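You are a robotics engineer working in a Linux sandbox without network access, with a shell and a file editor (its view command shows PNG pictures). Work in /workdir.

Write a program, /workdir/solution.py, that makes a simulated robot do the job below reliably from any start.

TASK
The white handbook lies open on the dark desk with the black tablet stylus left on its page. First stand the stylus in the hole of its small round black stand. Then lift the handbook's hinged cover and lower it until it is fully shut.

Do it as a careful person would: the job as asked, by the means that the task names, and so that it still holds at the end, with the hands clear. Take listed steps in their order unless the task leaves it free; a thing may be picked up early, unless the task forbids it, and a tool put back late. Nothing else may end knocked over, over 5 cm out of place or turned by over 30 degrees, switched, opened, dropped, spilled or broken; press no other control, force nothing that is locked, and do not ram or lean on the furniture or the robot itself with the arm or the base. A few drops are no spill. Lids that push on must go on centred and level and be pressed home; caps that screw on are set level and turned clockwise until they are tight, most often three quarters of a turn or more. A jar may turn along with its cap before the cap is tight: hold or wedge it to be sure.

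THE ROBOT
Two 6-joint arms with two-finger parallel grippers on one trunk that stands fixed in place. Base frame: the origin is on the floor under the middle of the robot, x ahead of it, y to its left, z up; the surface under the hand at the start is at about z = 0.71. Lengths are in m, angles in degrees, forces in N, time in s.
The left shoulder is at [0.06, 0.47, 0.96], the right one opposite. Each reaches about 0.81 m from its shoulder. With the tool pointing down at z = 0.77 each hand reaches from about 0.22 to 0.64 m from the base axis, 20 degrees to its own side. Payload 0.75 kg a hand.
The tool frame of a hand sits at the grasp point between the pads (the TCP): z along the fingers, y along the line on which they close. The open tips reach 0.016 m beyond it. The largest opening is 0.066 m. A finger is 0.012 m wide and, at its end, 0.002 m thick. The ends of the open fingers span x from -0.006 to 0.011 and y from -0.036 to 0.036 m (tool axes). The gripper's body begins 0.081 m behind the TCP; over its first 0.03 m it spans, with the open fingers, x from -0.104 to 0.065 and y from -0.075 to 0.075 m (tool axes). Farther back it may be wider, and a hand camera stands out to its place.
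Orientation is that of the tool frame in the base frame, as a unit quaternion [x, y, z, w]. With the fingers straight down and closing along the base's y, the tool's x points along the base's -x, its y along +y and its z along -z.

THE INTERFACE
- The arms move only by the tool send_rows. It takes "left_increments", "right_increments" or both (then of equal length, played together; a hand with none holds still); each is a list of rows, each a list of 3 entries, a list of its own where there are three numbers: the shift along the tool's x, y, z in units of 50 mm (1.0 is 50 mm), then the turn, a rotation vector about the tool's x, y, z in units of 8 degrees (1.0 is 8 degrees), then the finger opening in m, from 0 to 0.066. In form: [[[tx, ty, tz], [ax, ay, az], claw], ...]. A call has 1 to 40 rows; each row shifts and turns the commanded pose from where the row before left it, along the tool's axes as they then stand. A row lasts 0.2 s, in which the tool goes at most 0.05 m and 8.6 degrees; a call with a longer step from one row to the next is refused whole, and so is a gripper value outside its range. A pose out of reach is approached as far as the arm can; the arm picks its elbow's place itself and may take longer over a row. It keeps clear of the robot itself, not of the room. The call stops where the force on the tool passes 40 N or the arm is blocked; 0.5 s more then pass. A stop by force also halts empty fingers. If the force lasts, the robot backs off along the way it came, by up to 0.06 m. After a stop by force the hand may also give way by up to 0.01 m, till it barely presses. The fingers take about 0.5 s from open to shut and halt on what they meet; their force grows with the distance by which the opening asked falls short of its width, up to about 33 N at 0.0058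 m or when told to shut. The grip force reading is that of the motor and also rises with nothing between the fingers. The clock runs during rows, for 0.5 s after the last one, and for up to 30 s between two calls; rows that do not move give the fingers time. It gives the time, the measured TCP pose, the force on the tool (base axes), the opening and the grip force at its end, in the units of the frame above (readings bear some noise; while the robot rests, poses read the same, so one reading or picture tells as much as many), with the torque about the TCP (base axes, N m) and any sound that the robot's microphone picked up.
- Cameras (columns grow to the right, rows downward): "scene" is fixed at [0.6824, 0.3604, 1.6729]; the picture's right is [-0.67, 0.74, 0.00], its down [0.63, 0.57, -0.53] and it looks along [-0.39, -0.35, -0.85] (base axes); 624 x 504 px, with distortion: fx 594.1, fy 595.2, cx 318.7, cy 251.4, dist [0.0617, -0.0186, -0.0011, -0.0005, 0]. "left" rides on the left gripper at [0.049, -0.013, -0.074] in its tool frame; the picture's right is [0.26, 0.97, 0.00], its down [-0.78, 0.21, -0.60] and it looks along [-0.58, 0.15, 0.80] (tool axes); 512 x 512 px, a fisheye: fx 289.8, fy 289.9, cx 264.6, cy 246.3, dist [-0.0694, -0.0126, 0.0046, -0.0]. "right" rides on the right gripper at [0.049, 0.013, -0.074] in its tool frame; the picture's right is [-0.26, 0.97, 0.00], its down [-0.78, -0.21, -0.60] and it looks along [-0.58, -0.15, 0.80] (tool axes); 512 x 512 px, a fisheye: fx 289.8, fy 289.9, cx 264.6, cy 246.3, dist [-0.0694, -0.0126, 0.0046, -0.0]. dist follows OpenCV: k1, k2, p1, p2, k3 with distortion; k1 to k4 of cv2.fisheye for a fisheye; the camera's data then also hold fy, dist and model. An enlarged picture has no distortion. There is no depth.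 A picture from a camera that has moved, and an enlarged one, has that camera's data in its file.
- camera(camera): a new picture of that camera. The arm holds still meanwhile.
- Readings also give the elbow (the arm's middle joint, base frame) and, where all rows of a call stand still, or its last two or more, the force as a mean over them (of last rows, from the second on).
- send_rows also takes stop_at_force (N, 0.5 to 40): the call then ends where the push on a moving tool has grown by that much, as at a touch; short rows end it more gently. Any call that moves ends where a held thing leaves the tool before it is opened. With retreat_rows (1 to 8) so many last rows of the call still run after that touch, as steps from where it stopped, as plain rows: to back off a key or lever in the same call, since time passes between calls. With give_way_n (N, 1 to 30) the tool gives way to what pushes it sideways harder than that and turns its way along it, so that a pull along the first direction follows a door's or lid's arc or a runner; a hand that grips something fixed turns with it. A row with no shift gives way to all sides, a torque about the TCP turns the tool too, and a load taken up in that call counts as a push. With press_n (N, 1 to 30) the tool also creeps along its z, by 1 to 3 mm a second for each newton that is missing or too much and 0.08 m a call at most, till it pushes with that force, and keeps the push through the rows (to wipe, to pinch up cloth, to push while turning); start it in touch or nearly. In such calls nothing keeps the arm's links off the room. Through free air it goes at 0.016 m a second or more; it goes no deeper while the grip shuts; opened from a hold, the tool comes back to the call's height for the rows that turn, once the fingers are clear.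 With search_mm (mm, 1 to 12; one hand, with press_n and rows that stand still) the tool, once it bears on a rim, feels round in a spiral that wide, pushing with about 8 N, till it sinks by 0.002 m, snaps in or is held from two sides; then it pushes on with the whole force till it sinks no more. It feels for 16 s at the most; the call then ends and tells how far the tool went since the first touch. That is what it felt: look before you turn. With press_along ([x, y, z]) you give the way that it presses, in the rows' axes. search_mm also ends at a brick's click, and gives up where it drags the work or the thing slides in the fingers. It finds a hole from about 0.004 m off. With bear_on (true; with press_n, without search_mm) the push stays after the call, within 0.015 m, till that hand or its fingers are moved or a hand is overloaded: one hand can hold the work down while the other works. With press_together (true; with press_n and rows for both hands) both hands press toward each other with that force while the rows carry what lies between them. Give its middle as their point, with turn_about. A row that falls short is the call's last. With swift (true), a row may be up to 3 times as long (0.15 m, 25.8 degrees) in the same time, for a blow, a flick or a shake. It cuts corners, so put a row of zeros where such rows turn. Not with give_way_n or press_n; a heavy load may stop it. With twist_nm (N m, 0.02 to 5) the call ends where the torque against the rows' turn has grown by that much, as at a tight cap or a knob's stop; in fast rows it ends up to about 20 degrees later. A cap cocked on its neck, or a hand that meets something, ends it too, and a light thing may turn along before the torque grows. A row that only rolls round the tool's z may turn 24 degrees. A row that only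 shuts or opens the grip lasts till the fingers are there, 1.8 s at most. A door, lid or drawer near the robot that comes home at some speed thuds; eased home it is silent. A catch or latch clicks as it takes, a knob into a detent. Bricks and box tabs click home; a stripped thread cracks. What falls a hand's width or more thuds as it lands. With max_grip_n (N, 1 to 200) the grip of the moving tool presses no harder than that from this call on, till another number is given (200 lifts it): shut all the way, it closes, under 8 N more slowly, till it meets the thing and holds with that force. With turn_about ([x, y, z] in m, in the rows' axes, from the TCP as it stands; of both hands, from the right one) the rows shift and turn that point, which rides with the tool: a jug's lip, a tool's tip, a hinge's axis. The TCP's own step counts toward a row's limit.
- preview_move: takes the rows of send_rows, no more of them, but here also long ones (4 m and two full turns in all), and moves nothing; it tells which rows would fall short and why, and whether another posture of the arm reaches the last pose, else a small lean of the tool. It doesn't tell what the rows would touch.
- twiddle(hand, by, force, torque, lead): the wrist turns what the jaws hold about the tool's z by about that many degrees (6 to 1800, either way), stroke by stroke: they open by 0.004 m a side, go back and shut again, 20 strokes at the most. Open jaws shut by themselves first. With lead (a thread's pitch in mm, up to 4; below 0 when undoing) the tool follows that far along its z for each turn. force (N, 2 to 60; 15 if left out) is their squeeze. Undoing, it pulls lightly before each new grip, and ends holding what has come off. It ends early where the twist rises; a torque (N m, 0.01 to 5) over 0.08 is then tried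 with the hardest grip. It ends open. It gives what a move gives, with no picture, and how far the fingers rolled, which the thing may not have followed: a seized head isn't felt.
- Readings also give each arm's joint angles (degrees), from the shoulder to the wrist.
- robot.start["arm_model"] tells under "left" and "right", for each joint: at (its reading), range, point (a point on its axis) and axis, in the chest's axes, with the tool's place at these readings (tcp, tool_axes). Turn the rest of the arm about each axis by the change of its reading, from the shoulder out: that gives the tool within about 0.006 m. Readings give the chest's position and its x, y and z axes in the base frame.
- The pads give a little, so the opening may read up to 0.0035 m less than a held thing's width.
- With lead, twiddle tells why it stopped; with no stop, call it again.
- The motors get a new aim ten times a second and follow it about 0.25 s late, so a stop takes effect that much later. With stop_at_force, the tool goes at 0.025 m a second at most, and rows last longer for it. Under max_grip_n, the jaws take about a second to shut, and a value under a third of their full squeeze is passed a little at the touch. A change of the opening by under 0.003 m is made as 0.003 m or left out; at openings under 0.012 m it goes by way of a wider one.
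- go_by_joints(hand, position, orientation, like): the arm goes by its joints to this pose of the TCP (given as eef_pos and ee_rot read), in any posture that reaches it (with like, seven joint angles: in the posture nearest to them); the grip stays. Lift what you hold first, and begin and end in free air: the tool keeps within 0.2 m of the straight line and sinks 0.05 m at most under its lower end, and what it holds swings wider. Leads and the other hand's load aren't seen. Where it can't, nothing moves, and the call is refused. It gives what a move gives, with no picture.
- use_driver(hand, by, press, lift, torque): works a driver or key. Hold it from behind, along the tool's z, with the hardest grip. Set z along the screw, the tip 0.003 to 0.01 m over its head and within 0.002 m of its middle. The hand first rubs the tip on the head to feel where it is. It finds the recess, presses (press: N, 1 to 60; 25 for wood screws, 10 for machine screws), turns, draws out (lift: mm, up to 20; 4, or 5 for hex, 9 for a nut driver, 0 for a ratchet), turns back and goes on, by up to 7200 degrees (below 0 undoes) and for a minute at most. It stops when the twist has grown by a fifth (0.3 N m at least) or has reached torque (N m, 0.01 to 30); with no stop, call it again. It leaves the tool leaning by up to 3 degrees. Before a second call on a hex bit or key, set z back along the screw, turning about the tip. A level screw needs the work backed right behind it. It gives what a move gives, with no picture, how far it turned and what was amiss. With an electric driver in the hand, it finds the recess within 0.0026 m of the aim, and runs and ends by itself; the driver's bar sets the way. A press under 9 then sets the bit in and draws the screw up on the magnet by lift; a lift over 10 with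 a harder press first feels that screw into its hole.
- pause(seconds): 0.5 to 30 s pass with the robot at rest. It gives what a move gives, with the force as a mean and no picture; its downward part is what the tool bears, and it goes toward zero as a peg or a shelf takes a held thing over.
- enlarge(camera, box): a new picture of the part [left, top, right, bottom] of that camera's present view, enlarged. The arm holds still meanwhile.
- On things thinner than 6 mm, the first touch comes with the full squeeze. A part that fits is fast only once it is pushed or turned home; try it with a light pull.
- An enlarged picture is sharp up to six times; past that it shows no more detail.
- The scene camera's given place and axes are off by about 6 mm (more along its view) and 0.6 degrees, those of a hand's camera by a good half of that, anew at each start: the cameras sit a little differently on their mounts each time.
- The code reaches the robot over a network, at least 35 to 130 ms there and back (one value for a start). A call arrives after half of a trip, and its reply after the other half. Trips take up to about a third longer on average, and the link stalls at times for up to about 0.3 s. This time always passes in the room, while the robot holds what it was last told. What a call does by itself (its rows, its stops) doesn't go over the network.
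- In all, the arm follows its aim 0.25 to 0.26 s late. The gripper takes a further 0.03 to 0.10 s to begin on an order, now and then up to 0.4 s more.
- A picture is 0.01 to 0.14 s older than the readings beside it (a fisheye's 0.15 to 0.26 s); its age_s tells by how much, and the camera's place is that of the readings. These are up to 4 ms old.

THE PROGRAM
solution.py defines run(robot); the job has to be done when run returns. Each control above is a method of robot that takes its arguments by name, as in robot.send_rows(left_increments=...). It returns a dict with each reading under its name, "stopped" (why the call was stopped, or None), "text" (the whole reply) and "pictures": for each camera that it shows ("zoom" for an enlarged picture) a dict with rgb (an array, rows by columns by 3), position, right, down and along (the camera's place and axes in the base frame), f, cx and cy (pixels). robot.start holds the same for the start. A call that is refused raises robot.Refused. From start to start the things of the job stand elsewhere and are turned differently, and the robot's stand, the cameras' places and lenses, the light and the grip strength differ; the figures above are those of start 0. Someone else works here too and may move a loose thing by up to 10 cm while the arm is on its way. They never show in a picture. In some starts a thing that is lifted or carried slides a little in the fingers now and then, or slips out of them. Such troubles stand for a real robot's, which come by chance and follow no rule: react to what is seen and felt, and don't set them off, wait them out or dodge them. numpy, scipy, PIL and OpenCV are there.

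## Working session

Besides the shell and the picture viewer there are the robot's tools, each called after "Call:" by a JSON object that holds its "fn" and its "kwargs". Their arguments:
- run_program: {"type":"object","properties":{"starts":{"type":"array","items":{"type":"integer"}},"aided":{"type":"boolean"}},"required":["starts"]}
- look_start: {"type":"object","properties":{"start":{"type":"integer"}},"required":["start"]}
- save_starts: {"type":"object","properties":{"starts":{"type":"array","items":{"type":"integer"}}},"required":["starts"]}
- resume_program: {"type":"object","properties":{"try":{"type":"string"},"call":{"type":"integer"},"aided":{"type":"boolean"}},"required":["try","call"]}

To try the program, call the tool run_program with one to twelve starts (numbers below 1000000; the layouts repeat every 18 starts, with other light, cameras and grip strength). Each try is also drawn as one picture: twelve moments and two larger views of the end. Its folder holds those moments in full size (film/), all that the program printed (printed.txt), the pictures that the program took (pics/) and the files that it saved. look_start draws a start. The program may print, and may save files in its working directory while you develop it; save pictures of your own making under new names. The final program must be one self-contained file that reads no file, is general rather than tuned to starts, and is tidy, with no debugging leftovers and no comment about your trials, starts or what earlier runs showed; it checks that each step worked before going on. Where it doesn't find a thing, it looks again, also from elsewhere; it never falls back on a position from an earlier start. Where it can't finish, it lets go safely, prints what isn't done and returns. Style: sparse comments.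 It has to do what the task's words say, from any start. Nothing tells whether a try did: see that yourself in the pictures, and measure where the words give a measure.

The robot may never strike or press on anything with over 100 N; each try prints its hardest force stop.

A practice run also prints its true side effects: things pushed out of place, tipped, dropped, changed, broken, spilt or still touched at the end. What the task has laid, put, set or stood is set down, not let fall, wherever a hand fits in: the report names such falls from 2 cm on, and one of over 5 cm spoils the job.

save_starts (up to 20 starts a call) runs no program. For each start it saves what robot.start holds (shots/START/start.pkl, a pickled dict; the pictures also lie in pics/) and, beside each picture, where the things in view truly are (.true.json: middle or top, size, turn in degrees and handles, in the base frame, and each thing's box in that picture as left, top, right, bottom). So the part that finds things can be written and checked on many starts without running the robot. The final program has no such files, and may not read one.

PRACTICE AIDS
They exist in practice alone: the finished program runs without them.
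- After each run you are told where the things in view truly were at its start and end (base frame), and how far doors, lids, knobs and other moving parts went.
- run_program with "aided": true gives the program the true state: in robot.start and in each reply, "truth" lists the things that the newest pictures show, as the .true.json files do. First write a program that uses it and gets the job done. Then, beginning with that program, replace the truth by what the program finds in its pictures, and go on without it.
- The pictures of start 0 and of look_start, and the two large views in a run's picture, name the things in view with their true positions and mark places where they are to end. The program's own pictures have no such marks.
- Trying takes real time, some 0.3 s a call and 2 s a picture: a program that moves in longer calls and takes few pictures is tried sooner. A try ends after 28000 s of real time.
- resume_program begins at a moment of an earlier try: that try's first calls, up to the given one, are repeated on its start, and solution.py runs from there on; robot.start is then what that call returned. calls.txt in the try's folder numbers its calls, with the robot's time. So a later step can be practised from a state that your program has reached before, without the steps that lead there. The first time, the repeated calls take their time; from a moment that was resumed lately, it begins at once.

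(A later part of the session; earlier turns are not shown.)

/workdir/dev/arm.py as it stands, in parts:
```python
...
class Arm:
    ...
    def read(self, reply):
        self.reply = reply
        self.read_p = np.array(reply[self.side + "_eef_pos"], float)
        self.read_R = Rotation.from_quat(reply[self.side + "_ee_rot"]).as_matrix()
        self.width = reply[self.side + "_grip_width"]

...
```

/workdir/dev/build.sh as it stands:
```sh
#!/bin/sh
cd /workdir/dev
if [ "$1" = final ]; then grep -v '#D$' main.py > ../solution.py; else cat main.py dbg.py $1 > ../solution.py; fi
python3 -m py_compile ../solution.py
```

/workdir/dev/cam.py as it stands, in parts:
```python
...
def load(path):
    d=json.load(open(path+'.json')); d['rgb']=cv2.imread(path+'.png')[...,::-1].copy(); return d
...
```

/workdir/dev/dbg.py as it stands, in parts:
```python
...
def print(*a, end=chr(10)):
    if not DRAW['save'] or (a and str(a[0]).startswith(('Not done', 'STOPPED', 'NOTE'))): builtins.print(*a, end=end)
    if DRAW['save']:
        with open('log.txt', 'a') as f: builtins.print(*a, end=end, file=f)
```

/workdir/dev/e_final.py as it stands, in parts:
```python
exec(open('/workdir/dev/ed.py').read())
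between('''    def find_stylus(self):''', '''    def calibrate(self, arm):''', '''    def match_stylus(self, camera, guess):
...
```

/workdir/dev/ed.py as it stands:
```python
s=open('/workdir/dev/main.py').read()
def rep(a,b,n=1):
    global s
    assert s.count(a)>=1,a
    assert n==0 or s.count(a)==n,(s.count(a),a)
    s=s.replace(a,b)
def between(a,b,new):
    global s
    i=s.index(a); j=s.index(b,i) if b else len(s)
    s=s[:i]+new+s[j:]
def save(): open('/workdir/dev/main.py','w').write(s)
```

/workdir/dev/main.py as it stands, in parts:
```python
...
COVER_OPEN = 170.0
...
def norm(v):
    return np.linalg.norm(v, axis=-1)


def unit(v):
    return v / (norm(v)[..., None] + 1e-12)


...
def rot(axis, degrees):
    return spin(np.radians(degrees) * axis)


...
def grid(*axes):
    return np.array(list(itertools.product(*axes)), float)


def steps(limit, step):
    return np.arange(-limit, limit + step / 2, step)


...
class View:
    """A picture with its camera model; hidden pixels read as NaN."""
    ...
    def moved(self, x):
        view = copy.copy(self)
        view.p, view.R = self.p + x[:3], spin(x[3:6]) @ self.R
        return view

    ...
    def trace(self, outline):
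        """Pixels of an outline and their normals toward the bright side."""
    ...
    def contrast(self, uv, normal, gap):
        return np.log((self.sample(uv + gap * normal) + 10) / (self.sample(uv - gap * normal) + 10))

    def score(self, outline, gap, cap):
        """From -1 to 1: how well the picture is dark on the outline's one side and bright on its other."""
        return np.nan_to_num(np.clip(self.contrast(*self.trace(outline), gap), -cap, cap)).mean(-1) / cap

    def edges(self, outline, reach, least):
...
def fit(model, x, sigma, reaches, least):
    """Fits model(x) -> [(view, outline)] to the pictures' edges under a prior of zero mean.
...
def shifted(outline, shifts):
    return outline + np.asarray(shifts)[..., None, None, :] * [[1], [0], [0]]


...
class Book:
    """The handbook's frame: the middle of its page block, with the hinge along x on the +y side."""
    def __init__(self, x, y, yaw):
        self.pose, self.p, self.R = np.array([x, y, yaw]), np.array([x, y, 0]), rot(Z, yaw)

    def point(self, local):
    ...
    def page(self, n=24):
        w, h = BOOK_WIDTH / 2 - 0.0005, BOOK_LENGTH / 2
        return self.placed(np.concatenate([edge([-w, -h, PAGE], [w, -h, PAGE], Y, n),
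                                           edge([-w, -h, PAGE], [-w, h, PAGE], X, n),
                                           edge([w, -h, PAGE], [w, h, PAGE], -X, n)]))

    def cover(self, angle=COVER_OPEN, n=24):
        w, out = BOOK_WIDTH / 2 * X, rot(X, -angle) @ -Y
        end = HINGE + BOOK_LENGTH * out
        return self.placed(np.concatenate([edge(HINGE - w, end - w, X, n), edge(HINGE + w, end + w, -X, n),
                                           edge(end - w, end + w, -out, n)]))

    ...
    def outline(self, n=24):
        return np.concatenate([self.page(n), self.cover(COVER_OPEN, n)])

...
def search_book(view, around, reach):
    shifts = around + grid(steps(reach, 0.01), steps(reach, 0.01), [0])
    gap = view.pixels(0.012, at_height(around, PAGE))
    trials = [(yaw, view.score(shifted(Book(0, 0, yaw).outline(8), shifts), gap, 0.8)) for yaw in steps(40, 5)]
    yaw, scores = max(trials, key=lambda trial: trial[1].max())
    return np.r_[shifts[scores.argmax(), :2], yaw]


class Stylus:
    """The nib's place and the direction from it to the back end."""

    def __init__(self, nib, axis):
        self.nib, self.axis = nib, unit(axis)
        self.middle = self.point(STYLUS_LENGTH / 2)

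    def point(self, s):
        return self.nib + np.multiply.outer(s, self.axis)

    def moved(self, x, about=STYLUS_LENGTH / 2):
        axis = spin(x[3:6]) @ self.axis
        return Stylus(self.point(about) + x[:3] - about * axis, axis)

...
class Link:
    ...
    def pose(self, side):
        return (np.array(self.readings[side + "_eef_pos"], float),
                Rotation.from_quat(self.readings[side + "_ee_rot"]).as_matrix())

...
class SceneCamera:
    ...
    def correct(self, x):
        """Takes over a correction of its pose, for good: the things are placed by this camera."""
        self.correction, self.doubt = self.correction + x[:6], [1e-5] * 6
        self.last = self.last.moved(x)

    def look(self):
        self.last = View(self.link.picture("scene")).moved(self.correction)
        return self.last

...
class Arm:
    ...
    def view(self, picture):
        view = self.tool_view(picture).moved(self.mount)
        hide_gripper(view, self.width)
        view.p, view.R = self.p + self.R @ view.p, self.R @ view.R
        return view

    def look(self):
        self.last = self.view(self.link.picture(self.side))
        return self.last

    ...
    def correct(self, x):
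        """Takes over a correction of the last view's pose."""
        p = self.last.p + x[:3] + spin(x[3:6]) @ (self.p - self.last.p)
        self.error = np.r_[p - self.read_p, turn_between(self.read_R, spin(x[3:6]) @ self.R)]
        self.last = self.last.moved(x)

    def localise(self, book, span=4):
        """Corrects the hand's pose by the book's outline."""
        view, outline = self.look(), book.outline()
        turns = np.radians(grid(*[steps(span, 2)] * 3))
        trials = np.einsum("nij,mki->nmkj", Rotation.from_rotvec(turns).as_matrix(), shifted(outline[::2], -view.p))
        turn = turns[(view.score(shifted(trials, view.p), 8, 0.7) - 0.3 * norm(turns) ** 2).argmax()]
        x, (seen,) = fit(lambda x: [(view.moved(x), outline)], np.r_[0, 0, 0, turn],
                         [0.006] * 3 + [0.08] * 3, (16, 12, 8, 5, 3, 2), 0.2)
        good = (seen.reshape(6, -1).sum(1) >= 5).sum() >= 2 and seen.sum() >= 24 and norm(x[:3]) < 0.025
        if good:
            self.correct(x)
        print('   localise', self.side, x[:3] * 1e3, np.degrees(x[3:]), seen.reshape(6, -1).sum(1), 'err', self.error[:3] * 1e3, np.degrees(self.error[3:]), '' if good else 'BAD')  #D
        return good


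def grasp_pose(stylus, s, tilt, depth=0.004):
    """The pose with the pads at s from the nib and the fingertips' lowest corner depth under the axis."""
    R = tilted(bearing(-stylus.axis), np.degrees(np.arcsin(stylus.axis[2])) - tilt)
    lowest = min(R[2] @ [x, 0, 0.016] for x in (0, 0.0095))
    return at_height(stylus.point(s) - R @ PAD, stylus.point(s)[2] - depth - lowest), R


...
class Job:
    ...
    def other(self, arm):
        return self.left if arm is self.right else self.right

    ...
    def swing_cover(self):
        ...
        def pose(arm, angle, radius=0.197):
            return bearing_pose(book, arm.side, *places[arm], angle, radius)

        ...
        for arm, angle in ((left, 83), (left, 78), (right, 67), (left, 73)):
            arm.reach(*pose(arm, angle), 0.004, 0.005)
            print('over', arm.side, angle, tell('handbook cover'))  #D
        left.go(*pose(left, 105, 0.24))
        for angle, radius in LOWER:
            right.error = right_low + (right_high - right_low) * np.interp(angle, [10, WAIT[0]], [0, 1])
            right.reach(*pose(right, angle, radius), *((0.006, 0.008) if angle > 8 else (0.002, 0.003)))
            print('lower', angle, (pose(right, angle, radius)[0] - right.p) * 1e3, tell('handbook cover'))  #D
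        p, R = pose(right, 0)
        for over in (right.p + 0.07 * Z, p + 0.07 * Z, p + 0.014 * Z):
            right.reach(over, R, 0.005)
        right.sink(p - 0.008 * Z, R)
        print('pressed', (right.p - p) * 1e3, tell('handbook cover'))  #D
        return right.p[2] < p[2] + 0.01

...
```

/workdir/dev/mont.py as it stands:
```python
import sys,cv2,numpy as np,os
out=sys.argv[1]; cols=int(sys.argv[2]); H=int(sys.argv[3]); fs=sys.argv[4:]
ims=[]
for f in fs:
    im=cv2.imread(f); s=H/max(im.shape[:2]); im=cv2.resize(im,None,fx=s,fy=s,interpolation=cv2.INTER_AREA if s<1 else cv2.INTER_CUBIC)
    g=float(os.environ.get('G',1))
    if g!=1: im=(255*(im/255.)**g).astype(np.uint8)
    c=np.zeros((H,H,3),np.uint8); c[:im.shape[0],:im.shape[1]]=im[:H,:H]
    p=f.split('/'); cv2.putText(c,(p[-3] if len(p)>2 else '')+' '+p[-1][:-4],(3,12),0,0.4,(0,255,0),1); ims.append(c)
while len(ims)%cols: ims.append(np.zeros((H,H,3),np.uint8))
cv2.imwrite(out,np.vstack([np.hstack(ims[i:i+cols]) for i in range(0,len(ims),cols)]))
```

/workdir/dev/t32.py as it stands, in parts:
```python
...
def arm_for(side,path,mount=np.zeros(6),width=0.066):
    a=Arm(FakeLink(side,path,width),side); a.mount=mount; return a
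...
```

```bash
cd /workdir; cat > dev/t35.py <<'EOF'
import pickle,numpy as np
cases=pickle.load(open('/workdir/dev/cases.pkl','rb')); H={**pickle.load(open('/workdir/dev/heavy0.pkl','rb')),**pickle.load(open('/workdir/dev/heavy1.pkl','rb'))}
np.set_printoptions(suppress=True)
for i,c in enumerate(cases):
    if ('030_start207' in c['path'] or '028_start124' in c['path']) and c['side']=='right': print(i,c['path'][14:],c['width'],H[i]['n'],H[i]['vis'],H[i]['seen'].reshape(6,-1).sum(1),(H[i]['err'][:3]*1e3).round(),np.degrees(H[i]['err'][3:]).round(1))
e=np.array([H[i]['err'] for i in range(len(cases)) if H[i]['n']>60]); x=np.array([H[i]['x'] for i in range(len(cases)) if H[i]['n']>60])
print(np.percentile(np.linalg.norm(e[:,:3],axis=1)*1e3,[50,90,99,100]),np.percentile(np.degrees(np.linalg.norm(e[:,3:],axis=1)),[50,90,99,100]),np.percentile(np.linalg.norm(x[:,:3],axis=1)*1e3,[50,90,99,100]))
print(np.degrees(np.abs(e[:,3:]).max(0)))
EOF
python3 dev/t35.py; python3 dev/mont.py /tmp/m.jpg 2 600 runs/031_start207/fit017.jpg runs/028_start124/fit017.jpg
```

```text
657 028_start124/pics/013_right 0.066 59 66 [13 20 20  6  0  0] [-1. 12.  0.] [ 0.5 -2.4  0.9]
658 028_start124/pics/025_right 0.034 58 60 [22  6 15  0 15  0] [-7. 16.  2.] [ 1.1 -1.5  2.7]
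659 028_start124/pics/027_right 0.034 43 45 [16  8 10  0  9  0] [-7. 17.  2.] [ 0.9 -1.1  2.9]
660 028_start124/pics/029_right 0.034 36 38 [13  9  9  0  5  0] [-7. 17.  2.] [ 1.1 -1.   2.8]
661 028_start124/pics/035_right 0.034 29 34 [10 12  7  0  0  0] [-7. 16.  1.] [ 1.3 -1.   2.9]
662 028_start124/pics/042_right 0.0095 47 94 [14  2 23  3  5  0] [-8. 10. -8.] [-3.2 -0.2  1. ]
663 028_start124/pics/125_right 0.066 85 85 [15  8 24  0 24 14] [-5.  9. -1.] [-1.3 -1.7  1. ]
664 028_start124/pics/127_right 0.066 92 95 [15 15 20  0 23 19] [-9.  9. -5.] [-2.3 -0.8  1.4]
665 028_start124/pics/129_right 0.066 83 88 [ 3 13  0 22 24 21] [-5. 12. -1.] [-0.6 -1.9  0.1]
666 028_start124/pics/131_right 0.066 87 90 [ 4 14  0 23 24 22] [-4. 12. -1.] [-0.5 -1.9  0. ]
895 030_start207/pics/013_right 0.066 59 62 [17 23 18  1  0  0] [14.  1.  0.] [-2.7 -5.5  1.5]
896 030_start207/pics/025_right 0.034 48 48 [20  0 12  0 16  0] [ 9. 12.  7.] [-0.1 -4.6  3.8]
897 030_start207/pics/027_right 0.034 30 37 [15  6  7  0  2  0] [ 8. 10.  7.] [ 1.5 -4.5  4. ]
898 030_start207/pics/029_right 0.034 23 24 [13  2  8  0  0  0] [ 8. 14.  7.] [ 0.1 -4.3  4.1]
899 030_start207/pics/036_right 0.034 24 25 [10  5  9  0  0  0] [ 8. 14.  6.] [ 0.1 -4.2  4.5]
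900 030_start207/pics/043_right 0.0095 52 60 [13 24  0 15  0  0] [ -9. -15.  -3.] [-4.1  0.   6. ]
901 030_start207/pics/161_right 0.066 69 70 [14  0 19  0 19 17] [-4.  3. -8.] [-3.7 -1.6  4.3]
902 030_start207/pics/163_right 0.066 52 53 [17  0 17  0 18  0] [-1.  7. -5.] [-2.7 -0.6  4.7]
903 030_start207/pics/165_right 0.066 66 67 [15  0 16  0 24 11] [ 4.  3. -5.] [-3.2 -3.6  1.7]
904 030_start207/pics/186_right 0.066 65 66 [14  0 24  0 24  3] [-0.  5. -6.] [-3.3 -1.5  4. ]
905 030_start207/pics/189_right 0.066 51 53 [17  0 15  0 19  0] [-1.  6. -5.] [-2.9 -1.1  4.3]
906 030_start207/pics/191_right 0.066 68 69 [14  0 17  0 24 13] [ 5.  3. -6.] [-3.3 -3.5  1.7]
907 030_start207/pics/213_right 0.066 62 66 [14  0 22  0 22  4] [-0.  5. -5.] [-3.5 -1.4  3.9]
908 030_start207/pics/215_right 0.066 51 53 [17  0 16  0 18  0] [ 1.  7. -6.] [-3.  -0.5  4.6]
909 030_start207/pics/217_right 0.066 67 68 [15  0 16  0 23 13] [ 4.  2. -6.] [-3.3 -3.7  1.6]
[10.8110183  20.25541019 29.07848964 32.65870332] [ 3.2683714   7.69037758 10.47090808 11.89746546] [10.30766691 19.41598345 28.1162883  34.26656575]
[ 4.61276955  7.49619506 10.27168065]
```

View /tmp/m.jpg

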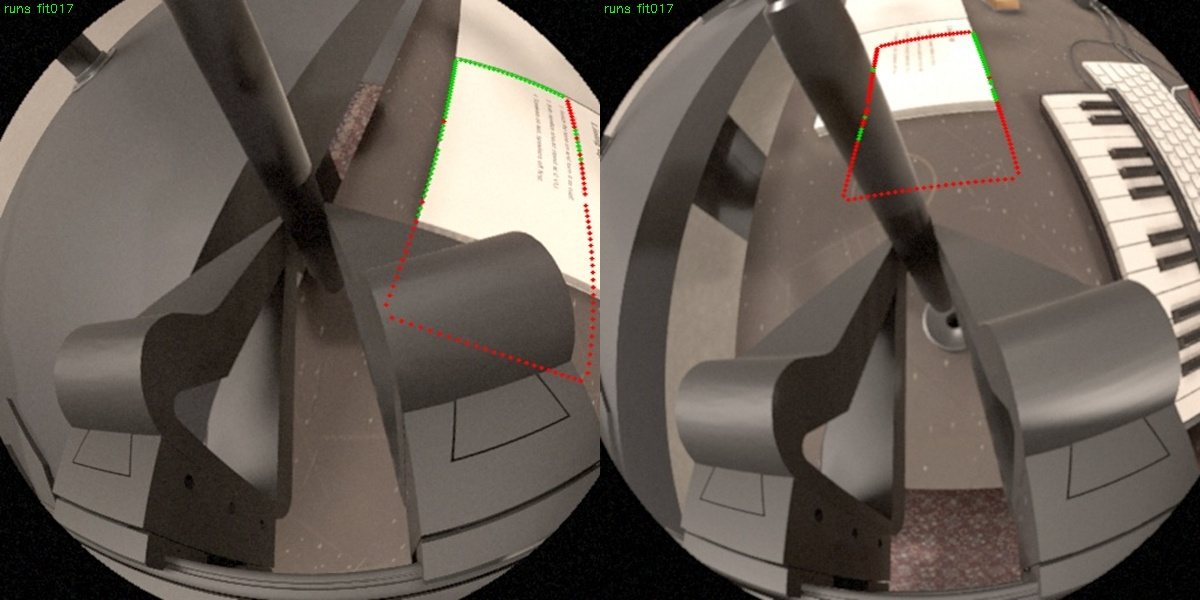

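```bash
cd /workdir; cat > dev/t36.py <<'EOF'
import sys,pickle,time
exec(open('/workdir/dev/t32.py').read().split("if __name__")[0])
cases=pickle.load(open('/workdir/dev/cases.pkl','rb')); H={**pickle.load(open('/workdir/dev/heavy0.pkl','rb')),**pickle.load(open('/workdir/dev/heavy1.pkl','rb'))}
def solve(view,outline,span,base):
    turns=np.radians(grid(*[steps(span,2)]*3))
    trials=np.einsum('nij,mki->nmkj',Rotation.from_rotvec(turns).as_matrix(),shifted(outline[::2],-view.p))
    c=view.contrast(*view.trace(shifted(trials,view.p)),8)
    sc=np.nan_to_num(np.clip(c/0.7,-1,1)-base).mean(-1)-0.3*norm(turns)**2
    x,(seen,)=fit(lambda x:[(view.moved(x),outline)],np.r_[0,0,0,turns[sc.argmax()]],[0.006]*3+[0.08]*3,(16,12,8,5,3,2),0.2)
    vis=~np.isnan(view.moved(x).contrast(*view.moved(x).trace(outline),2.0))
    return x,seen,vis
k=int(sys.argv[1]); out={}; rng=np.random.default_rng(k)
for i,c in enumerate(cases):
    if i%2!=k: continue
    prev=H[i-1]['err'] if i and cases[i-1]['run']==c['run'] and cases[i-1]['side']==c['side'] else np.zeros(6)
    outline=Book(*c['book']).outline(); r={}
    for name,err,span in (('prev',prev,8),('zero',np.zeros(6),10),('wild',H[i]['err']+np.r_[unit(rng.normal(size=3))*0.025,unit(rng.normal(size=3))*0.15],8)):
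        for base in (0,0.35):
            a=arm_for(c['side'],c['path'],c['mount'],c['width']); a.error=err; view=a.look()
            x,seen,vis=solve(view,outline,span,base); a.correct(x)
            r[name,base]=dict(x=x,seen=seen,vis=vis,err=a.error)
    out[i]=r
pickle.dump(out,open('/workdir/dev/var%d.pkl'%k,'wb'))
EOF
export OMP_NUM_THREADS=1 OPENBLAS_NUM_THREADS=1; time (python3 dev/t36.py 0 & python3 dev/t36.py 1; wait)
cat > dev/t37.py <<'EOF'
import pickle,numpy as np
np.set_printoptions(suppress=True)
L=lambda n:{**pickle.load(open('/workdir/dev/%s0.pkl'%n,'rb')),**pickle.load(open('/workdir/dev/%s1.pkl'%n,'rb'))}
cases=pickle.load(open('/workdir/dev/cases.pkl','rb')); H=L('heavy'); V=L('var'); norm=np.linalg.norm
def good(r,share,lim): return (r['seen'].reshape(6,-1).sum(1)>=5).sum()>=2 and r['seen'].sum()>=24 and norm(r['x'][:3])<lim and r['seen'].sum()>=share*r['vis'].sum()
def q(r): return 2*r['seen'].sum()-r['vis'].sum()
def test(name,keys,share=0,lim=0.025,bonus=10,show=False):
    gross=rej=mid=0; d=[]
    for i in H:
        if H[i]['n']<40: continue
        rs=[(q(V[i][k])-bonus*j,j,V[i][k]) for j,k in enumerate(keys) if good(V[i][k],share,lim)]
        if not rs:
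            rej+=1
            if show: print('  rej',i,cases[i]['path'][14:],H[i]['n'],H[i]['vis'],[(V[i][k]['seen'].sum(),V[i][k]['vis'].sum()) for k in keys])
            continue
        r=max(rs,key=lambda t:t[:2])[2]; e=r['err']-H[i]['err']; d.append(norm(e[:3])*1e3)
        if np.degrees(norm(e[3:]))>6: 
            gross+=1
            if show: print('  gross',i,cases[i]['path'][14:],H[i]['n'],H[i]['vis'],r['seen'].sum(),r['vis'].sum(),(e[:3]*1e3).round(),np.degrees(e[3:]).round(1))
        elif d[-1]>10: mid+=1
    print(name,'gross',gross,'>10mm',mid,'rejected',rej,'of',len(d)+rej,np.percentile(d,[50,90,99]).round(1))
for s in ('prev','zero','wild'):
    for b in (0,0.35): test(f'{s} {b}',[(s,b)])
for s in ('prev','wild'):
    for b in (0,0.35):
        for share in (0.4,0.5): test(f'{s}+zero {b} {share}',[(s,b),('zero',b)],share,0.035)
test('x',[('prev',0.35),('zero',0.35)],0.4,0.035,show=True)
test('x',[('wild',0.35),('zero',0.35)],0.4,0.035,show=True)
EOF
python3 dev/t37.py
```

```text
prev 0 gross 3 >10mm 12 rejected 2 of 897 [ 0.7  3.4 14.5]
prev 0.35 gross 1 >10mm 14 rejected 2 of 897 [ 0.7  3.4 14.5]
zero 0 gross 1 >10mm 31 rejected 5 of 897 [ 1.5  4.5 18.5]
zero 0.35 gross 1 >10mm 31 rejected 5 of 897 [ 1.5  4.5 18.5]
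wild 0 gross 50 >10mm 433 rejected 75 of 897 [13.2 24.6 29.4]
wild 0.35 gross 44 >10mm 430 rejected 82 of 897 [12.8 24.5 29.1]
prev+zero 0 0.4 gross 0 >10mm 10 rejected 0 of 897 [ 0.7  3.2 10.3]
prev+zero 0 0.5 gross 0 >10mm 8 rejected 4 of 897 [0.7 3.1 8.4]
prev+zero 0.35 0.4 gross 0 >10mm 9 rejected 0 of 897 [0.7 3.2 8.7]
prev+zero 0.35 0.5 gross 0 >10mm 8 rejected 4 of 897 [0.7 3.2 8.4]
wild+zero 0 0.4 gross 7 >10mm 110 rejected 0 of 897 [ 2.  12.1 24. ]
wild+zero 0 0.5 gross 7 >10mm 108 rejected 4 of 897 [ 2.  11.9 24. ]
wild+zero 0.35 0.4 gross 7 >10mm 108 rejected 0 of 897 [ 2.  12.1 24. ]
wild+zero 0.35 0.5 gross 7 >10mm 106 rejected 4 of 897 [ 2. 12. 24.]
x gross 0 >10mm 9 rejected 0 of 897 [0.7 3.2 8.7]
  gross 510 026_start119/pics/044_right 47 47 37 41 [26.  4. -0.] [-2.2  6.5 -3.4]
  gross 808 030_start204/pics/054_right 51 55 52 59 [-11. -13.  -2.] [ 3.  -4.1  4. ]
  gross 902 030_start207/pics/163_right 52 53 38 50 [  7.   1. -16.] [ 0.2 -6.   0.4]
  gross 924 030_start208/pics/024_right 48 50 50 55 [-12. -12.  -8.] [ 2.2 -4.6  3.3]
  gross 191 025_start107/pics/026_right 47 50 45 52 [ 5. 16. 13.] [-2.4  4.5 -3.7]
  gross 681 028_start125/pics/026_right 42 43 39 51 [-14. -15. -13.] [ 2.8 -6.   4.3]
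  gross 805 030_start204/pics/028_right 43 45 35 44 [ -0. -18. -15.] [ 1.9 -5.6  5.3]
x gross 7 >10mm 108 rejected 0 of 897 [ 2.  12.1 24. ]
real	2m29.137s
user	4m32.511s
sys	0m22.326s
```

```bash
cd /workdir; python3 - <<'EOF'
s=open('dev/t36.py').read()
s=s.replace("def solve(view,outline,span,base):","def solve(view,outline,span,kind):\n    base=0.35; sig,reaches={'a':(0.006,(16,12,8,5,3,2)),'b':(0.012,(16,12,8,5,3,2)),'c':(0.012,(28,20,16,12,8,5,3,2)),'d':(0.008,(28,20,16,12,8,5,3,2))}[kind]")
s=s.replace("[0.006]*3+[0.08]*3,(16,12,8,5,3,2)","[sig]*3+[0.08]*3,reaches").replace("for base in (0,0.35):","for base in 'abcd':").replace("var%d","varb%d")
open('dev/t38.py','w').write(s)
s=open('dev/t37.py').read().replace("L('var')","L('varb')")
s=s[:s.index("for s in ('prev','zero','wild')")]+'''
for s in ('prev','zero','wild'):
    for b in 'abcd': test(f'{s} {b}',[(s,b)],0.4,0.04)
for s in ('prev','wild'):
    for b in 'abcd':
        for bonus in (3,10): test(f'{s}+zero {b} {bonus}',[(s,b),('zero',b)],0.4,0.04,bonus)
for b in 'bcd': test('prev a, zero '+b,[('prev','a'),('zero',b)],0.4,0.04,6); test('wild a, zero '+b,[('wild','a'),('zero',b)],0.4,0.04,6)
'''
open('dev/t39.py','w').write(s)
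EOF
export OMP_NUM_THREADS=1 OPENBLAS_NUM_THREADS=1; time (python3 dev/t38.py 0 & python3 dev/t38.py 1; wait); python3 dev/t39.py
```

```text
prev a gross 1 >10mm 14 rejected 2 of 897 [ 0.7  3.4 14.5]
prev b gross 0 >10mm 6 rejected 0 of 897 [0.6 3.1 8.7]
prev c gross 1 >10mm 5 rejected 1 of 897 [0.6 3.1 9.1]
prev d gross 1 >10mm 10 rejected 0 of 897 [ 0.7  3.1 11.9]
zero a gross 1 >10mm 31 rejected 0 of 897 [ 1.5  4.5 18.5]
zero b gross 0 >10mm 7 rejected 0 of 897 [0.  0.3 5.7]
zero c gross 0 >10mm 3 rejected 1 of 897 [0.  0.3 3.9]
zero d gross 0 >10mm 14 rejected 1 of 897 [ 0.8  2.4 12.7]
wild a gross 40 >10mm 436 rejected 21 of 897 [11.5 24.3 28.5]
wild b gross 17 >10mm 116 rejected 1 of 897 [ 2.7 13.7 26.2]
wild c gross 15 >10mm 106 rejected 1 of 897 [ 2.6 11.9 24.7]
wild d gross 24 >10mm 264 rejected 5 of 897 [ 5.2 20.2 26.7]
prev+zero a 3 gross 0 >10mm 7 rejected 0 of 897 [0.8 3.1 7.9]
prev+zero a 10 gross 0 >10mm 9 rejected 0 of 897 [0.7 3.2 8.7]
prev+zero b 3 gross 0 >10mm 2 rejected 0 of 897 [0.4 2.7 7. ]
prev+zero b 10 gross 0 >10mm 4 rejected 0 of 897 [0.6 3.  8.6]
prev+zero c 3 gross 0 >10mm 4 rejected 0 of 897 [0.4 2.8 7.8]
prev+zero c 10 gross 0 >10mm 4 rejected 0 of 897 [0.6 3.1 8.3]
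prev+zero d 3 gross 0 >10mm 6 rejected 0 of 897 [0.7 2.8 7.6]
prev+zero d 10 gross 0 >10mm 8 rejected 0 of 897 [0.7 3.  8.4]
wild+zero a 3 gross 4 >10mm 62 rejected 0 of 897 [ 1.7  7.4 21.5]
wild+zero a 10 gross 7 >10mm 108 rejected 0 of 897 [ 2.  12.1 24. ]
wild+zero b 3 gross 0 >10mm 21 rejected 0 of 897 [ 0.2  4.5 13.2]
wild+zero b 10 gross 0 >10mm 55 rejected 0 of 897 [ 1.2  7.6 18.9]
wild+zero c 3 gross 0 >10mm 25 rejected 0 of 897 [ 0.3  4.8 16.3]
wild+zero c 10 gross 0 >10mm 54 rejected 0 of 897 [ 1.3  7.6 20. ]
wild+zero d 3 gross 0 >10mm 43 rejected 1 of 897 [ 1.   6.4 19.3]
wild+zero d 10 gross 1 >10mm 85 rejected 1 of 897 [ 1.5  9.7 21.8]
prev a, zero b gross 0 >10mm 6 rejected 0 of 897 [0.5 2.7 7.8]
wild a, zero b gross 2 >10mm 39 rejected 0 of 897 [ 0.1  4.9 18.7]
prev a, zero c gross 0 >10mm 5 rejected 0 of 897 [0.5 2.7 7.1]
wild a, zero c gross 3 >10mm 37 rejected 1 of 897 [ 0.1  4.8 18.3]
prev a, zero d gross 0 >10mm 8 rejected 1 of 897 [0.7 3.  8.4]
wild a, zero d gross 4 >10mm 55 rejected 1 of 897 [ 1.   7.1 20.7]
real	7m10.859s
user	12m37.057s
sys	0m57.602s
```

```bash
cd /workdir; cat > dev/t40.py <<'EOF'
import pickle,numpy as np
np.set_printoptions(suppress=True)
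L=lambda n:{**pickle.load(open('/workdir/dev/%s0.pkl'%n,'rb')),**pickle.load(open('/workdir/dev/%s1.pkl'%n,'rb'))}
cases=pickle.load(open('/workdir/dev/cases.pkl','rb')); H=L('heavy'); V=L('varb'); norm=np.linalg.norm
for i,c in enumerate(cases):
    if c['side']=='left' and (i==0 or cases[i-1]['run']!=c['run']):
        v=V[i]['zero','b']
        print(i,c['path'][14:],H[i]['n'],H[i]['vis'],H[i]['seen'].reshape(6,-1).sum(1),(H[i]['err'][:3]*1e3).round(),np.degrees(H[i]['err'][3:]).round(1),'|',v['seen'].sum(),v['vis'].sum(),np.degrees(v['err'][3:]).round(1))
EOF
python3 dev/t40.py; python3 dev/mont.py /tmp/m.jpg 2 600 runs/028_start122/fit003.jpg runs/026_start118/fit003.jpg
```

```text
0 025_start100/pics/005_left 64 68 [ 0  9  0 23 21 11] [-0. 12. -1.] [ 3.4 -0.5 -8.1] | 63 68 [ 3.4 -0.4 -8.1]
28 025_start101/pics/005_left 64 66 [ 0  8  0 24 20 12] [ 7. -3. -2.] [ 2.  -2.1 -2.3] | 64 66 [ 2.  -2.1 -2.3]
51 025_start102/pics/005_left 64 68 [ 2  9  0 23 21  9] [ 1. -2. -1.] [-0.1 -1.5  2.6] | 64 68 [-0.1 -1.5  2.6]
74 025_start103/pics/005_left 62 67 [ 0 10  0 21 23  8] [-7. -0. -0.] [-0.4  1.6  0.1] | 62 67 [-0.4  1.6  0.1]
103 025_start104/pics/005_left 67 72 [ 4 11  0 22 21  9] [ 6.  3. -1.] [-1.5  1.2  0.9] | 66 72 [-1.5  1.2  0.9]
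129 025_start105/pics/005_left 66 72 [ 1 10  2 24 19 10] [ -7. -22.  -1.] [-0.8 -2.9 -5.4] | 66 72 [-0.8 -2.9 -5.4]
154 025_start106/pics/005_left 62 66 [ 0  9  0 23 19 11] [ 5.  2. -1.] [ 2.8 -1.3 -2.3] | 62 66 [ 2.8 -1.3 -2.3]
177 025_start107/pics/005_left 61 68 [ 3  7  0 22 19 10] [12.  6. -2.] [-1.6 -1.   1.5] | 58 68 [-1.5 -0.9  1.4]
202 025_start108/pics/005_left 68 71 [ 4  7  0 24 21 12] [15. -6. -1.] [-2.5 -1.6 -3.1] | 67 71 [-2.5 -1.6 -3.1]
237 026_start109/pics/005_left 63 66 [ 0  9  0 22 22 10] [-0. -3. -1.] [ 0.3 -1.3  0.2] | 64 66 [ 0.3 -1.3  0.2]
260 026_start110/pics/005_left 75 79 [10 10  0 23 22 10] [ -2. -10.  -1.] [-1.7 -1.4  1.3] | 74 79 [-1.7 -1.4  1.3]
295 026_start111/pics/005_left 69 76 [ 8 11  0 23 19  8] [-12.  -4.  -1.] [-2.1 -1.8  1. ] | 68 76 [-2.  -1.7  1. ]
321 026_start112/pics/005_left 62 66 [ 0 10  0 23 19 10] [ 5. -2. -1.] [ 0.9 -0.5 -0.4] | 62 66 [ 0.9 -0.6 -0.4]
344 026_start113/pics/005_left 62 66 [ 0  9  0 24 20  9] [ 2. -3. -1.] [-1.3  1.3  1.8] | 62 66 [-1.3  1.3  1.8]
367 026_start114/pics/005_left 60 63 [ 0  7  0 22 20 11] [ 7. 12. -0.] [ 0.7 -0.2 -0.6] | 60 63 [ 0.7 -0.2 -0.6]
390 026_start115/pics/005_left 66 78 [ 7 10  0 21 19  9] [12. -6.  2.] [-4.4  1.   3.5] | 65 78 [-4.4  0.9  3.5]
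417 026_start116/pics/005_left 61 65 [ 0  8  0 24 17 12] [ 9. -7. -1.] [ 2.6 -2.4 -2.2] | 60 65 [ 2.6 -2.4 -2.2]
440 026_start117/pics/005_left 59 63 [ 0  6  0 23 21  9] [11.  2. -2.] [0.5 1.  0.4] | 58 63 [0.5 1.  0.4]
469 026_start118/pics/005_left 66 71 [ 0 11  0 22 22 11] [ 2.  8. -1.] [ 3.5 -0.5 -8.2] | 66 71 [ 3.5 -0.5 -8.2]
492 026_start119/pics/005_left 62 65 [ 0  7  0 24 20 11] [ 2.  7. -1.] [ 1.8 -1.7 -3.2] | 61 65 [ 1.8 -1.7 -3.2]
519 026_start120/pics/005_left 62 65 [ 0 10  0 23 21  8] [-6. -9. -1.] [ 0.2 -1.3  3.4] | 60 64 [ 0.2 -1.3  3.4]
542 028_start115/pics/005_left 72 79 [ 9 12  0 23 20  8] [11. -7.  9.] [-4.4  1.1  3.5] | 68 79 [-4.4  1.1  3.5]
569 028_start121/pics/005_left 70 73 [ 4 14  0 22 21  9] [ -6. -20.  -1.] [-0.6  1.9 -0.2] | 69 73 [-0.6  1.9 -0.2]
594 028_start122/pics/005_left 63 75 [ 4  9  0 21 20  9] [-10.  -1.   1.] [-1.7  2.   1.5] | 63 75 [-1.7  2.   1.5]
617 028_start123/pics/005_left 73 78 [ 8 11  1 21 19 13] [ 9. -5. -1.] [-0.3 -3.4 -5.7] | 73 78 [-0.3 -3.4 -5.7]
642 028_start124/pics/005_left 61 63 [ 0  7  0 24 19 11] [2. 9. 0.] [ 2.9 -1.2 -1.8] | 60 63 [ 2.9 -1.2 -1.8]
667 028_start125/pics/005_left 65 70 [ 3 10  0 22 21  9] [ 2. -6. -1.] [-1.4 -1.1  2.1] | 64 70 [-1.4 -1.1  2.1]
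690 030_start200/pics/005_left 67 70 [ 4  8  0 24 20 11] [ 7. -4. -1.] [-1.7 -1.9  1.2] | 63 70 [-1.7 -1.9  1.2]
713 030_start201/pics/005_left 67 75 [ 6 10  0 22 21  8] [-10.  -6.  -0.] [-1.9 -1.6  0. ] | 67 75 [-1.9 -1.6  0. ]
736 030_start202/pics/005_left 57 67 [ 0  9  0 22 17  9] [-2.  1. -1.] [ 0.5 -0.4 -0.6] | 57 67 [ 0.5 -0.4 -0.6]
759 030_start203/pics/005_left 64 66 [ 0 10  0 24 21  9] [ 4. -5. -2.] [-1.2  0.4  2.7] | 62 66 [-1.2  0.3  2.7]
784 030_start204/pics/005_left 60 64 [ 0  5  0 24 20 11] [ 1.  6. -1.] [ 0.8 -0.2  0.3] | 59 64 [ 0.8 -0.2  0.3]
817 030_start205/pics/005_left 74 76 [ 8 12  0 24 21  9] [ 5.  2. -0.] [-4.   1.4  2.9] | 74 76 [-4.   1.4  2.9]
840 030_start206/pics/005_left 63 66 [ 0  8  0 22 22 11] [-5. -2.  1.] [ 2.4 -2.2 -2.5] | 60 67 [ 2.5 -2.1 -2.5]
865 030_start207/pics/005_left 55 61 [ 0  4  0 24 19  8] [12.  6. -2.] [0.8 1.2 1.3] | 54 61 [0.8 1.2 1.3]
910 030_start208/pics/005_left 64 69 [ 0 10  0 23 19 12] [ 6.  6. -2.] [ 3.3 -0.5 -7.6] | 64 69 [ 3.3 -0.5 -7.6]
933 030_start209/pics/005_left 62 65 [ 0  7  0 24 20 11] [ 1. -7. -2.] [ 2.  -2.1 -1.7] | 61 65 [ 2.  -2.1 -1.7]
957 030_start210/pics/005_left 61 65 [ 0 10  0 23 20  8] [-3. -7. -1.] [ 0.  -1.4  2.9] | 61 65 [ 0.  -1.4  2.9]
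982 030_start211/pics/005_left 61 68 [ 0  8  0 21 20 12] [11.  6. -2.] [-0.5  1.7 -0.2] | 61 68 [-0.5  1.7 -0.2]
```

View /tmp/m.jpg

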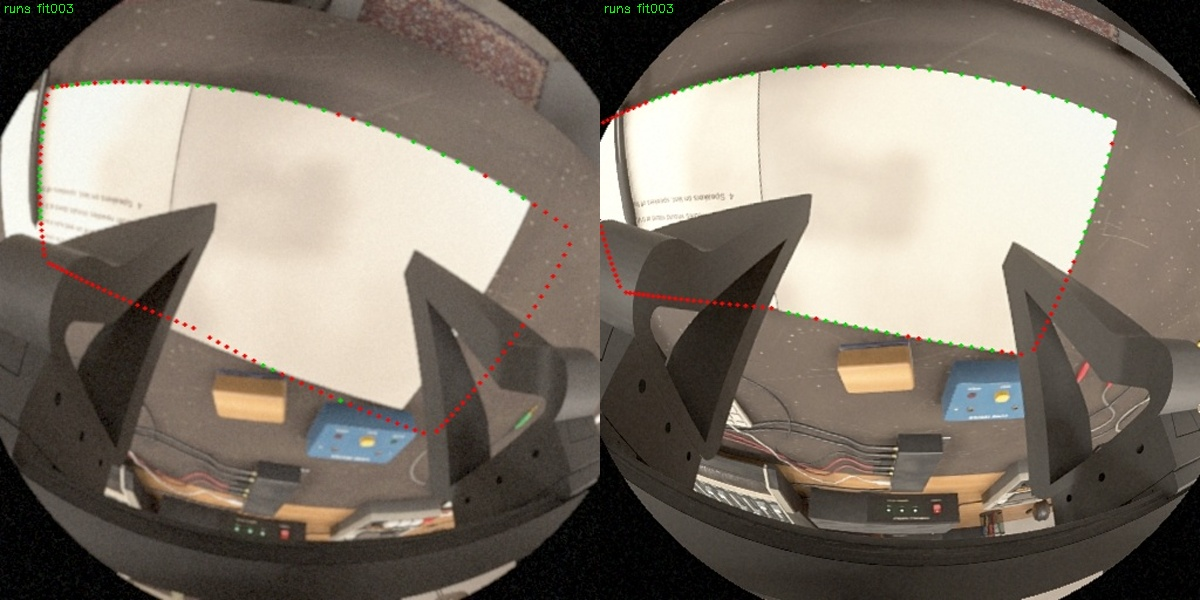

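```bash
cd /workdir; cp dev/main.py dev/main_030.py; python3 - <<'EOF'
exec(open('/workdir/dev/ed.py').read())
rep('''    def score(self, outline, gap, cap):
        """From -1 to 1: how well the picture is dark on the outline's one side and bright on its other."""
        return np.nan_to_num(np.clip(self.contrast(*self.trace(outline), gap), -cap, cap)).mean(-1) / cap
''','''    def score(self, outline, gap, cap, toll=0.0):
        """Up to 1: how well the picture is dark on the outline's one side and bright on its other."""
        return np.nan_to_num(np.clip(self.contrast(*self.trace(outline), gap) / cap, -1, 1) - toll).mean(-1)
''')
rep('''        self.pose, self.p, self.R = np.array([x, y, yaw]), np.array([x, y, 0]), rot(Z, yaw)
''','''        self.p, self.R, self.angle = np.array([x, y, 0]), rot(Z, yaw), COVER_OPEN
''')
rep("self.cover(COVER_OPEN, n)])","self.cover(self.angle, n)])")
rep('''class Stylus:
''','''def match_book(view, book, span, doubt):
    """The correction that lays a view on the book's outline and how well it does so, or None."""
    outline, turns = book.outline(), np.radians(grid(*[steps(span, 2)] * 3))
    trials = np.einsum("nij,mki->nmkj", Rotation.from_rotvec(turns).as_matrix(), shifted(outline[::2], -view.p))
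    turn = turns[(view.score(shifted(trials, view.p), 8, 0.7, 0.35) - 0.3 * norm(turns) ** 2).argmax()]
    x, (seen,) = fit(lambda x: [(view.moved(x), outline)], np.r_[0, 0, 0, turn],
                     [doubt] * 3 + [0.08] * 3, (16, 12, 8, 5, 3, 2), 0.2)
    missing = (~seen & ~np.isnan(view.contrast(*view.moved(x).trace(outline), 2))).sum()
    sides = (seen.reshape(6, -1).sum(1) >= 5).sum()
    print('      match', x[:3] * 1e3, np.degrees(x[3:]), seen.reshape(6, -1).sum(1), missing)  #D
    if sides >= 2 and seen.sum() >= max(24, 0.85 * missing) and norm(x[:3]) < 0.015 + 2 * doubt:
        return x, seen.sum() - missing
    return None


class Stylus:
''')
between("    def localise(self, book, span=4):","def grasp_pose(",'''    def localise(self, book, afresh=True):
        """Corrects the hand's pose by the book's outline. Afresh: in a posture where the last correction may be off."""
        picture, former, errors = self.link.picture(self.side), self.error, []
        span, doubt = (10, 0.012) if afresh else (2, 0.006)
        for start in [former] + [np.zeros(6)] * (afresh and former.any()):
            self.error = start
            self.last = self.view(picture)
            match = match_book(self.last, book, span, doubt)
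            if match:
                self.correct(match[0])
                errors.append((match[1] - 4 * len(errors), self.error))
        self.error = max(errors, key=itemgetter(0), default=(0, former))[1]
        self.last = self.view(picture)
        print('   localise', self.side, [e[0] for e in errors], 'err', self.error[:3] * 1e3, np.degrees(self.error[3:]), '' if errors else 'BAD')  #D
        return bool(errors)


''')
rep("[np.zeros(6)] * (afresh and former.any())","[np.zeros(6)] * afresh")
import re
s=re.sub(r"localise\((self\.book|book), (6|8|12)\)",r"localise(\1)",s)
s=re.sub(r"localise\((self\.book|book), 2\)",r"localise(\1, afresh=False)",s)
rep('''        p, R = pose(right, 0)
        for over''','''        book.angle = 0
        p, R = pose(right, 0)
        for over''')
save()
EOF
grep -n "localise\|\.pose\b" dev/main.py | cut -c1-170; awk 'length>120 && !/#D$/' dev/main.py
```

```text
566:        self.commands = {side: self.pose(side) for side in SIDES}
577:            self.commands = {side: self.pose(side) for side in SIDES}
618:        return self.link.pose(self.side)[0]
622:        return self.link.pose(self.side)[1]
650:            self.link.commands[self.side] = self.link.pose(self.side) if short else (p, R)
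763:    def localise(self, book, afresh=True):
776:        print('   localise', self.side, [e[0] for e in errors], 'err', self.error[:3] * 1e3, np.degrees(self.error[3:]), '' if errors else 'BAD')  #D
902:                    arm.localise(self.book)
984:        arm.localise(self.book)
989:            arm.localise(self.book, afresh=False)
1013:        arm.localise(self.book)
1058:            arm.localise(self.book)
1090:                left.localise(self.book)
1138:            arm.localise(self.book)
1231:            there = arm.localise(book) and arm.reach(p, R, 0.004, 0.02) and arm.localise(book, afresh=False)
1248:        if not left.localise(book, afresh=False) or norm(left.error[:3] - left_low[:3]) > 0.008:
```

View /workdir/runs/030_start206/film.png

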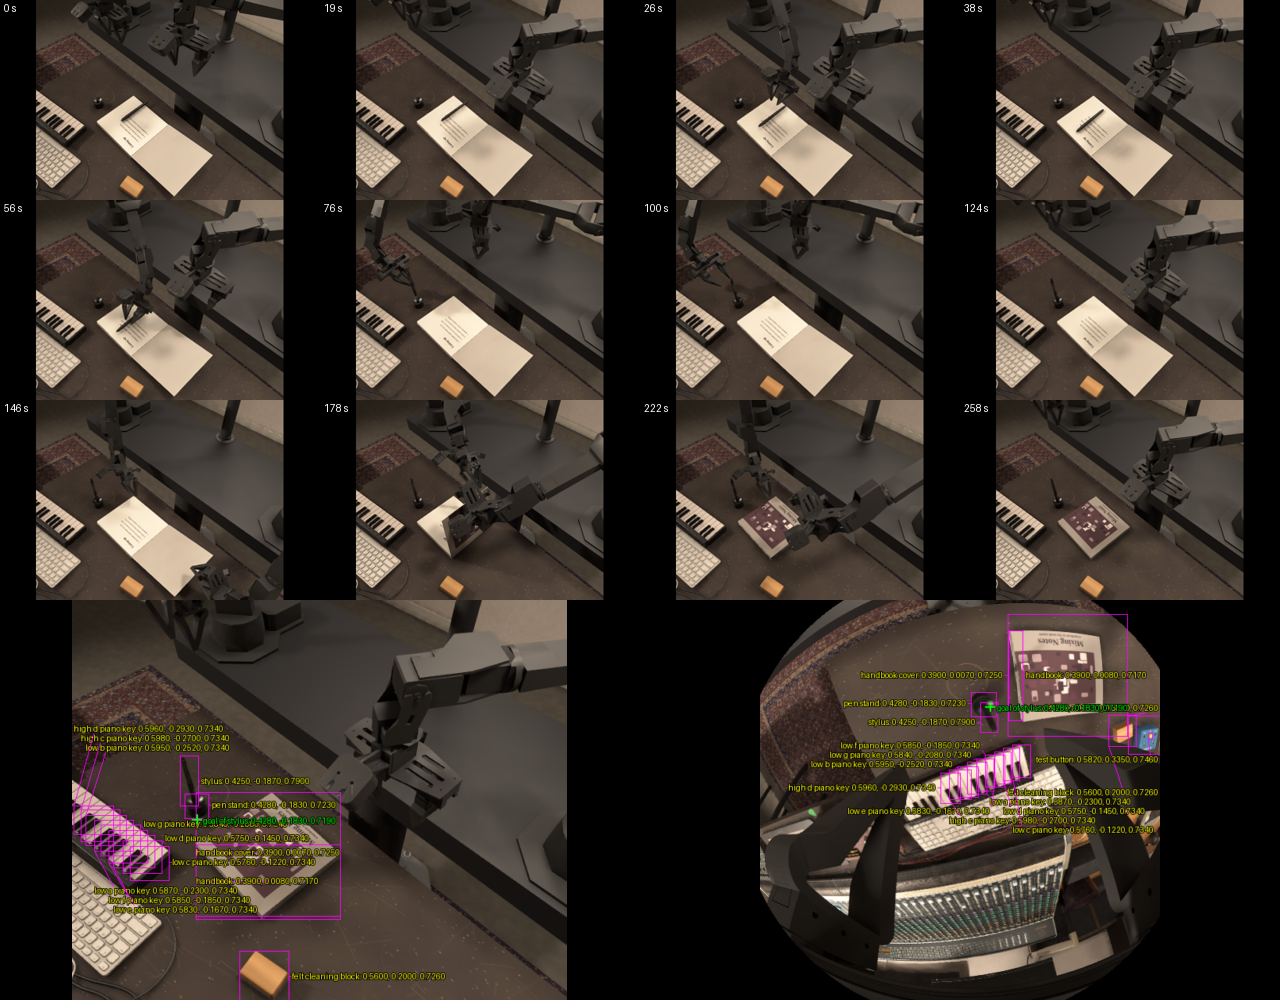

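```bash
cd /workdir; cat > dev/t41.py <<'EOF'
exec(open('/workdir/dev/t32.py').read().split("if __name__")[0])
run=sys.argv[1]
view=View(load(run+'/pics/001_scene')); guess=search_book(view,np.array([0.4,0,0]),0.16)
x,(seen,)=fit(lambda x:[(view.moved(x),Book(*guess+x[6:]).outline())],np.zeros(9),[0.005]*3+[0.007]*3+[0.05,0.05,10],(10,6,4,2,2),0.2)
b=guess+x[6:]; c=x[:6]
for p in sorted(glob.glob(run+'/pics/*_scene.png')):
    v=View(load(p[:-4])).moved(c)
    x,(seen,)=fit(lambda x:[(v,Book(*b+x).page())],np.zeros(3),[0.05,0.05,10],(10,6,4,2,2),0.2)
    sys.stdout.write('%s %s %s\n'%(p[-13:],(b+x)*[1e3,1e3,1],seen.reshape(3,-1).sum(1)))
for p in sorted(glob.glob(run+'/film/*'))[:0]: pass
EOF
python3 dev/t41.py runs/030_start206; ls runs/030_start206/film; grep -n -E "camera|enlarge" runs/030_start206/calls.txt | cut -d: -f2 | awk '{printf "%s:%s ", $1,$2}'; ls runs/030_start206/pics | grep png | tr '\n' ' '
```

```text
000_scene.png [378.8  -1.5  -0.3] [24 17 20]
001_scene.png [378.8  -1.5  -0.3] [24 18 22]
017_scene.png [378.8  -1.5  -0.4] [23 19 20]
018_scene.png [378.8  -1.5  -0.4] [23 20 21]
020_scene.png [378.8  -1.5  -0.3] [24 19 20]
035_scene.png [378.8  -1.5  -0.3] [23 19 21]
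036_scene.png [378.8  -1.5  -0.3] [23 19 21]
038_scene.png [378.8  -1.5  -0.3] [23 20 22]
067_scene.png [379.   -0.3  -0.3] [24 19 23]
075_scene.png [379.   -0.2  -0.2] [23 19 20]
109_scene.png [379.   -0.3  -0.2] [23 19 21]
118_scene.png [379.1  -0.2  -0.2] [23 23 17]
167_scene.png [378.8  -0.3  -0.2] [24  7 24]
220_scene.png [378.4   4.4  -2.5] [19 19 13]
221_scene.png [378.5   4.4  -2.5] [18 20 17]
00_0s.png
01_19s.png
02_26s.png
03_38s.png
04_56s.png
05_76s.png
06_100s.png
07_124s.png
08_146s.png
09_178s.png
10_222s.png
11_258s.png
1:0.1 4:4.5 5:4.6 10:12.9 11:13.0 14:18.9 15:19.3 16:19.8 17:19.9 18:20.6 21:25.6 23:27.1 29:37.1 30:37.5 31:38.1 32:38.2 33:38.8 36:44.1 38:45.5 41:48.9 49:55.9 54:68.9 56:70.6 57:70.7 59:74.4 60:74.5 63:77.2 64:77.3 65:77.5 66:77.6 84:94.6 85:94.7 92:111.1 93:111.2 95:117.5 96:117.6 97:117.7 99:123.8 102:128.7 106:131.7 110:138.2 112:139.8 115:144.9 117:146.3 119:149.2 121:150.3 122:150.4 142:177.9 190:245.5 191:245.6 192:245.7 194:251.9 195:252.0 196:252.1 000_left.png 000_right.png 000_scene.png 001_scene.png 004_left.png 005_left.png 012_right.png 013_right.png 017_scene.png 018_scene.png 019_zoom.png 020_scene.png 021_zoom.png 025_right.png 027_right.png 035_scene.png 036_scene.png 037_zoom.png 038_scene.png 039_zoom.png 043_right.png 045_right.png 048_right.png 058_right.png 065_right.png 067_scene.png 068_zoom.png 070_left.png 071_zoom.png 075_scene.png 076_zoom.png 077_left.png 078_zoom.png 099_left.png 100_zoom.png 109_scene.png 110_zoom.png 113_left.png 114_left.png 115_zoom.png 118_scene.png 121_left.png 126_left.png 131_left.png 133_left.png 136_right.png 139_right.png 141_right.png 143_right.png 144_left.png 167_scene.png 220_scene.png 221_scene.png 222_zoom.png 224_left.png 225_left.png 226_zoom.png 
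```

```bash
cd /workdir; sh dev/build.sh
```

```text
(no output)
```

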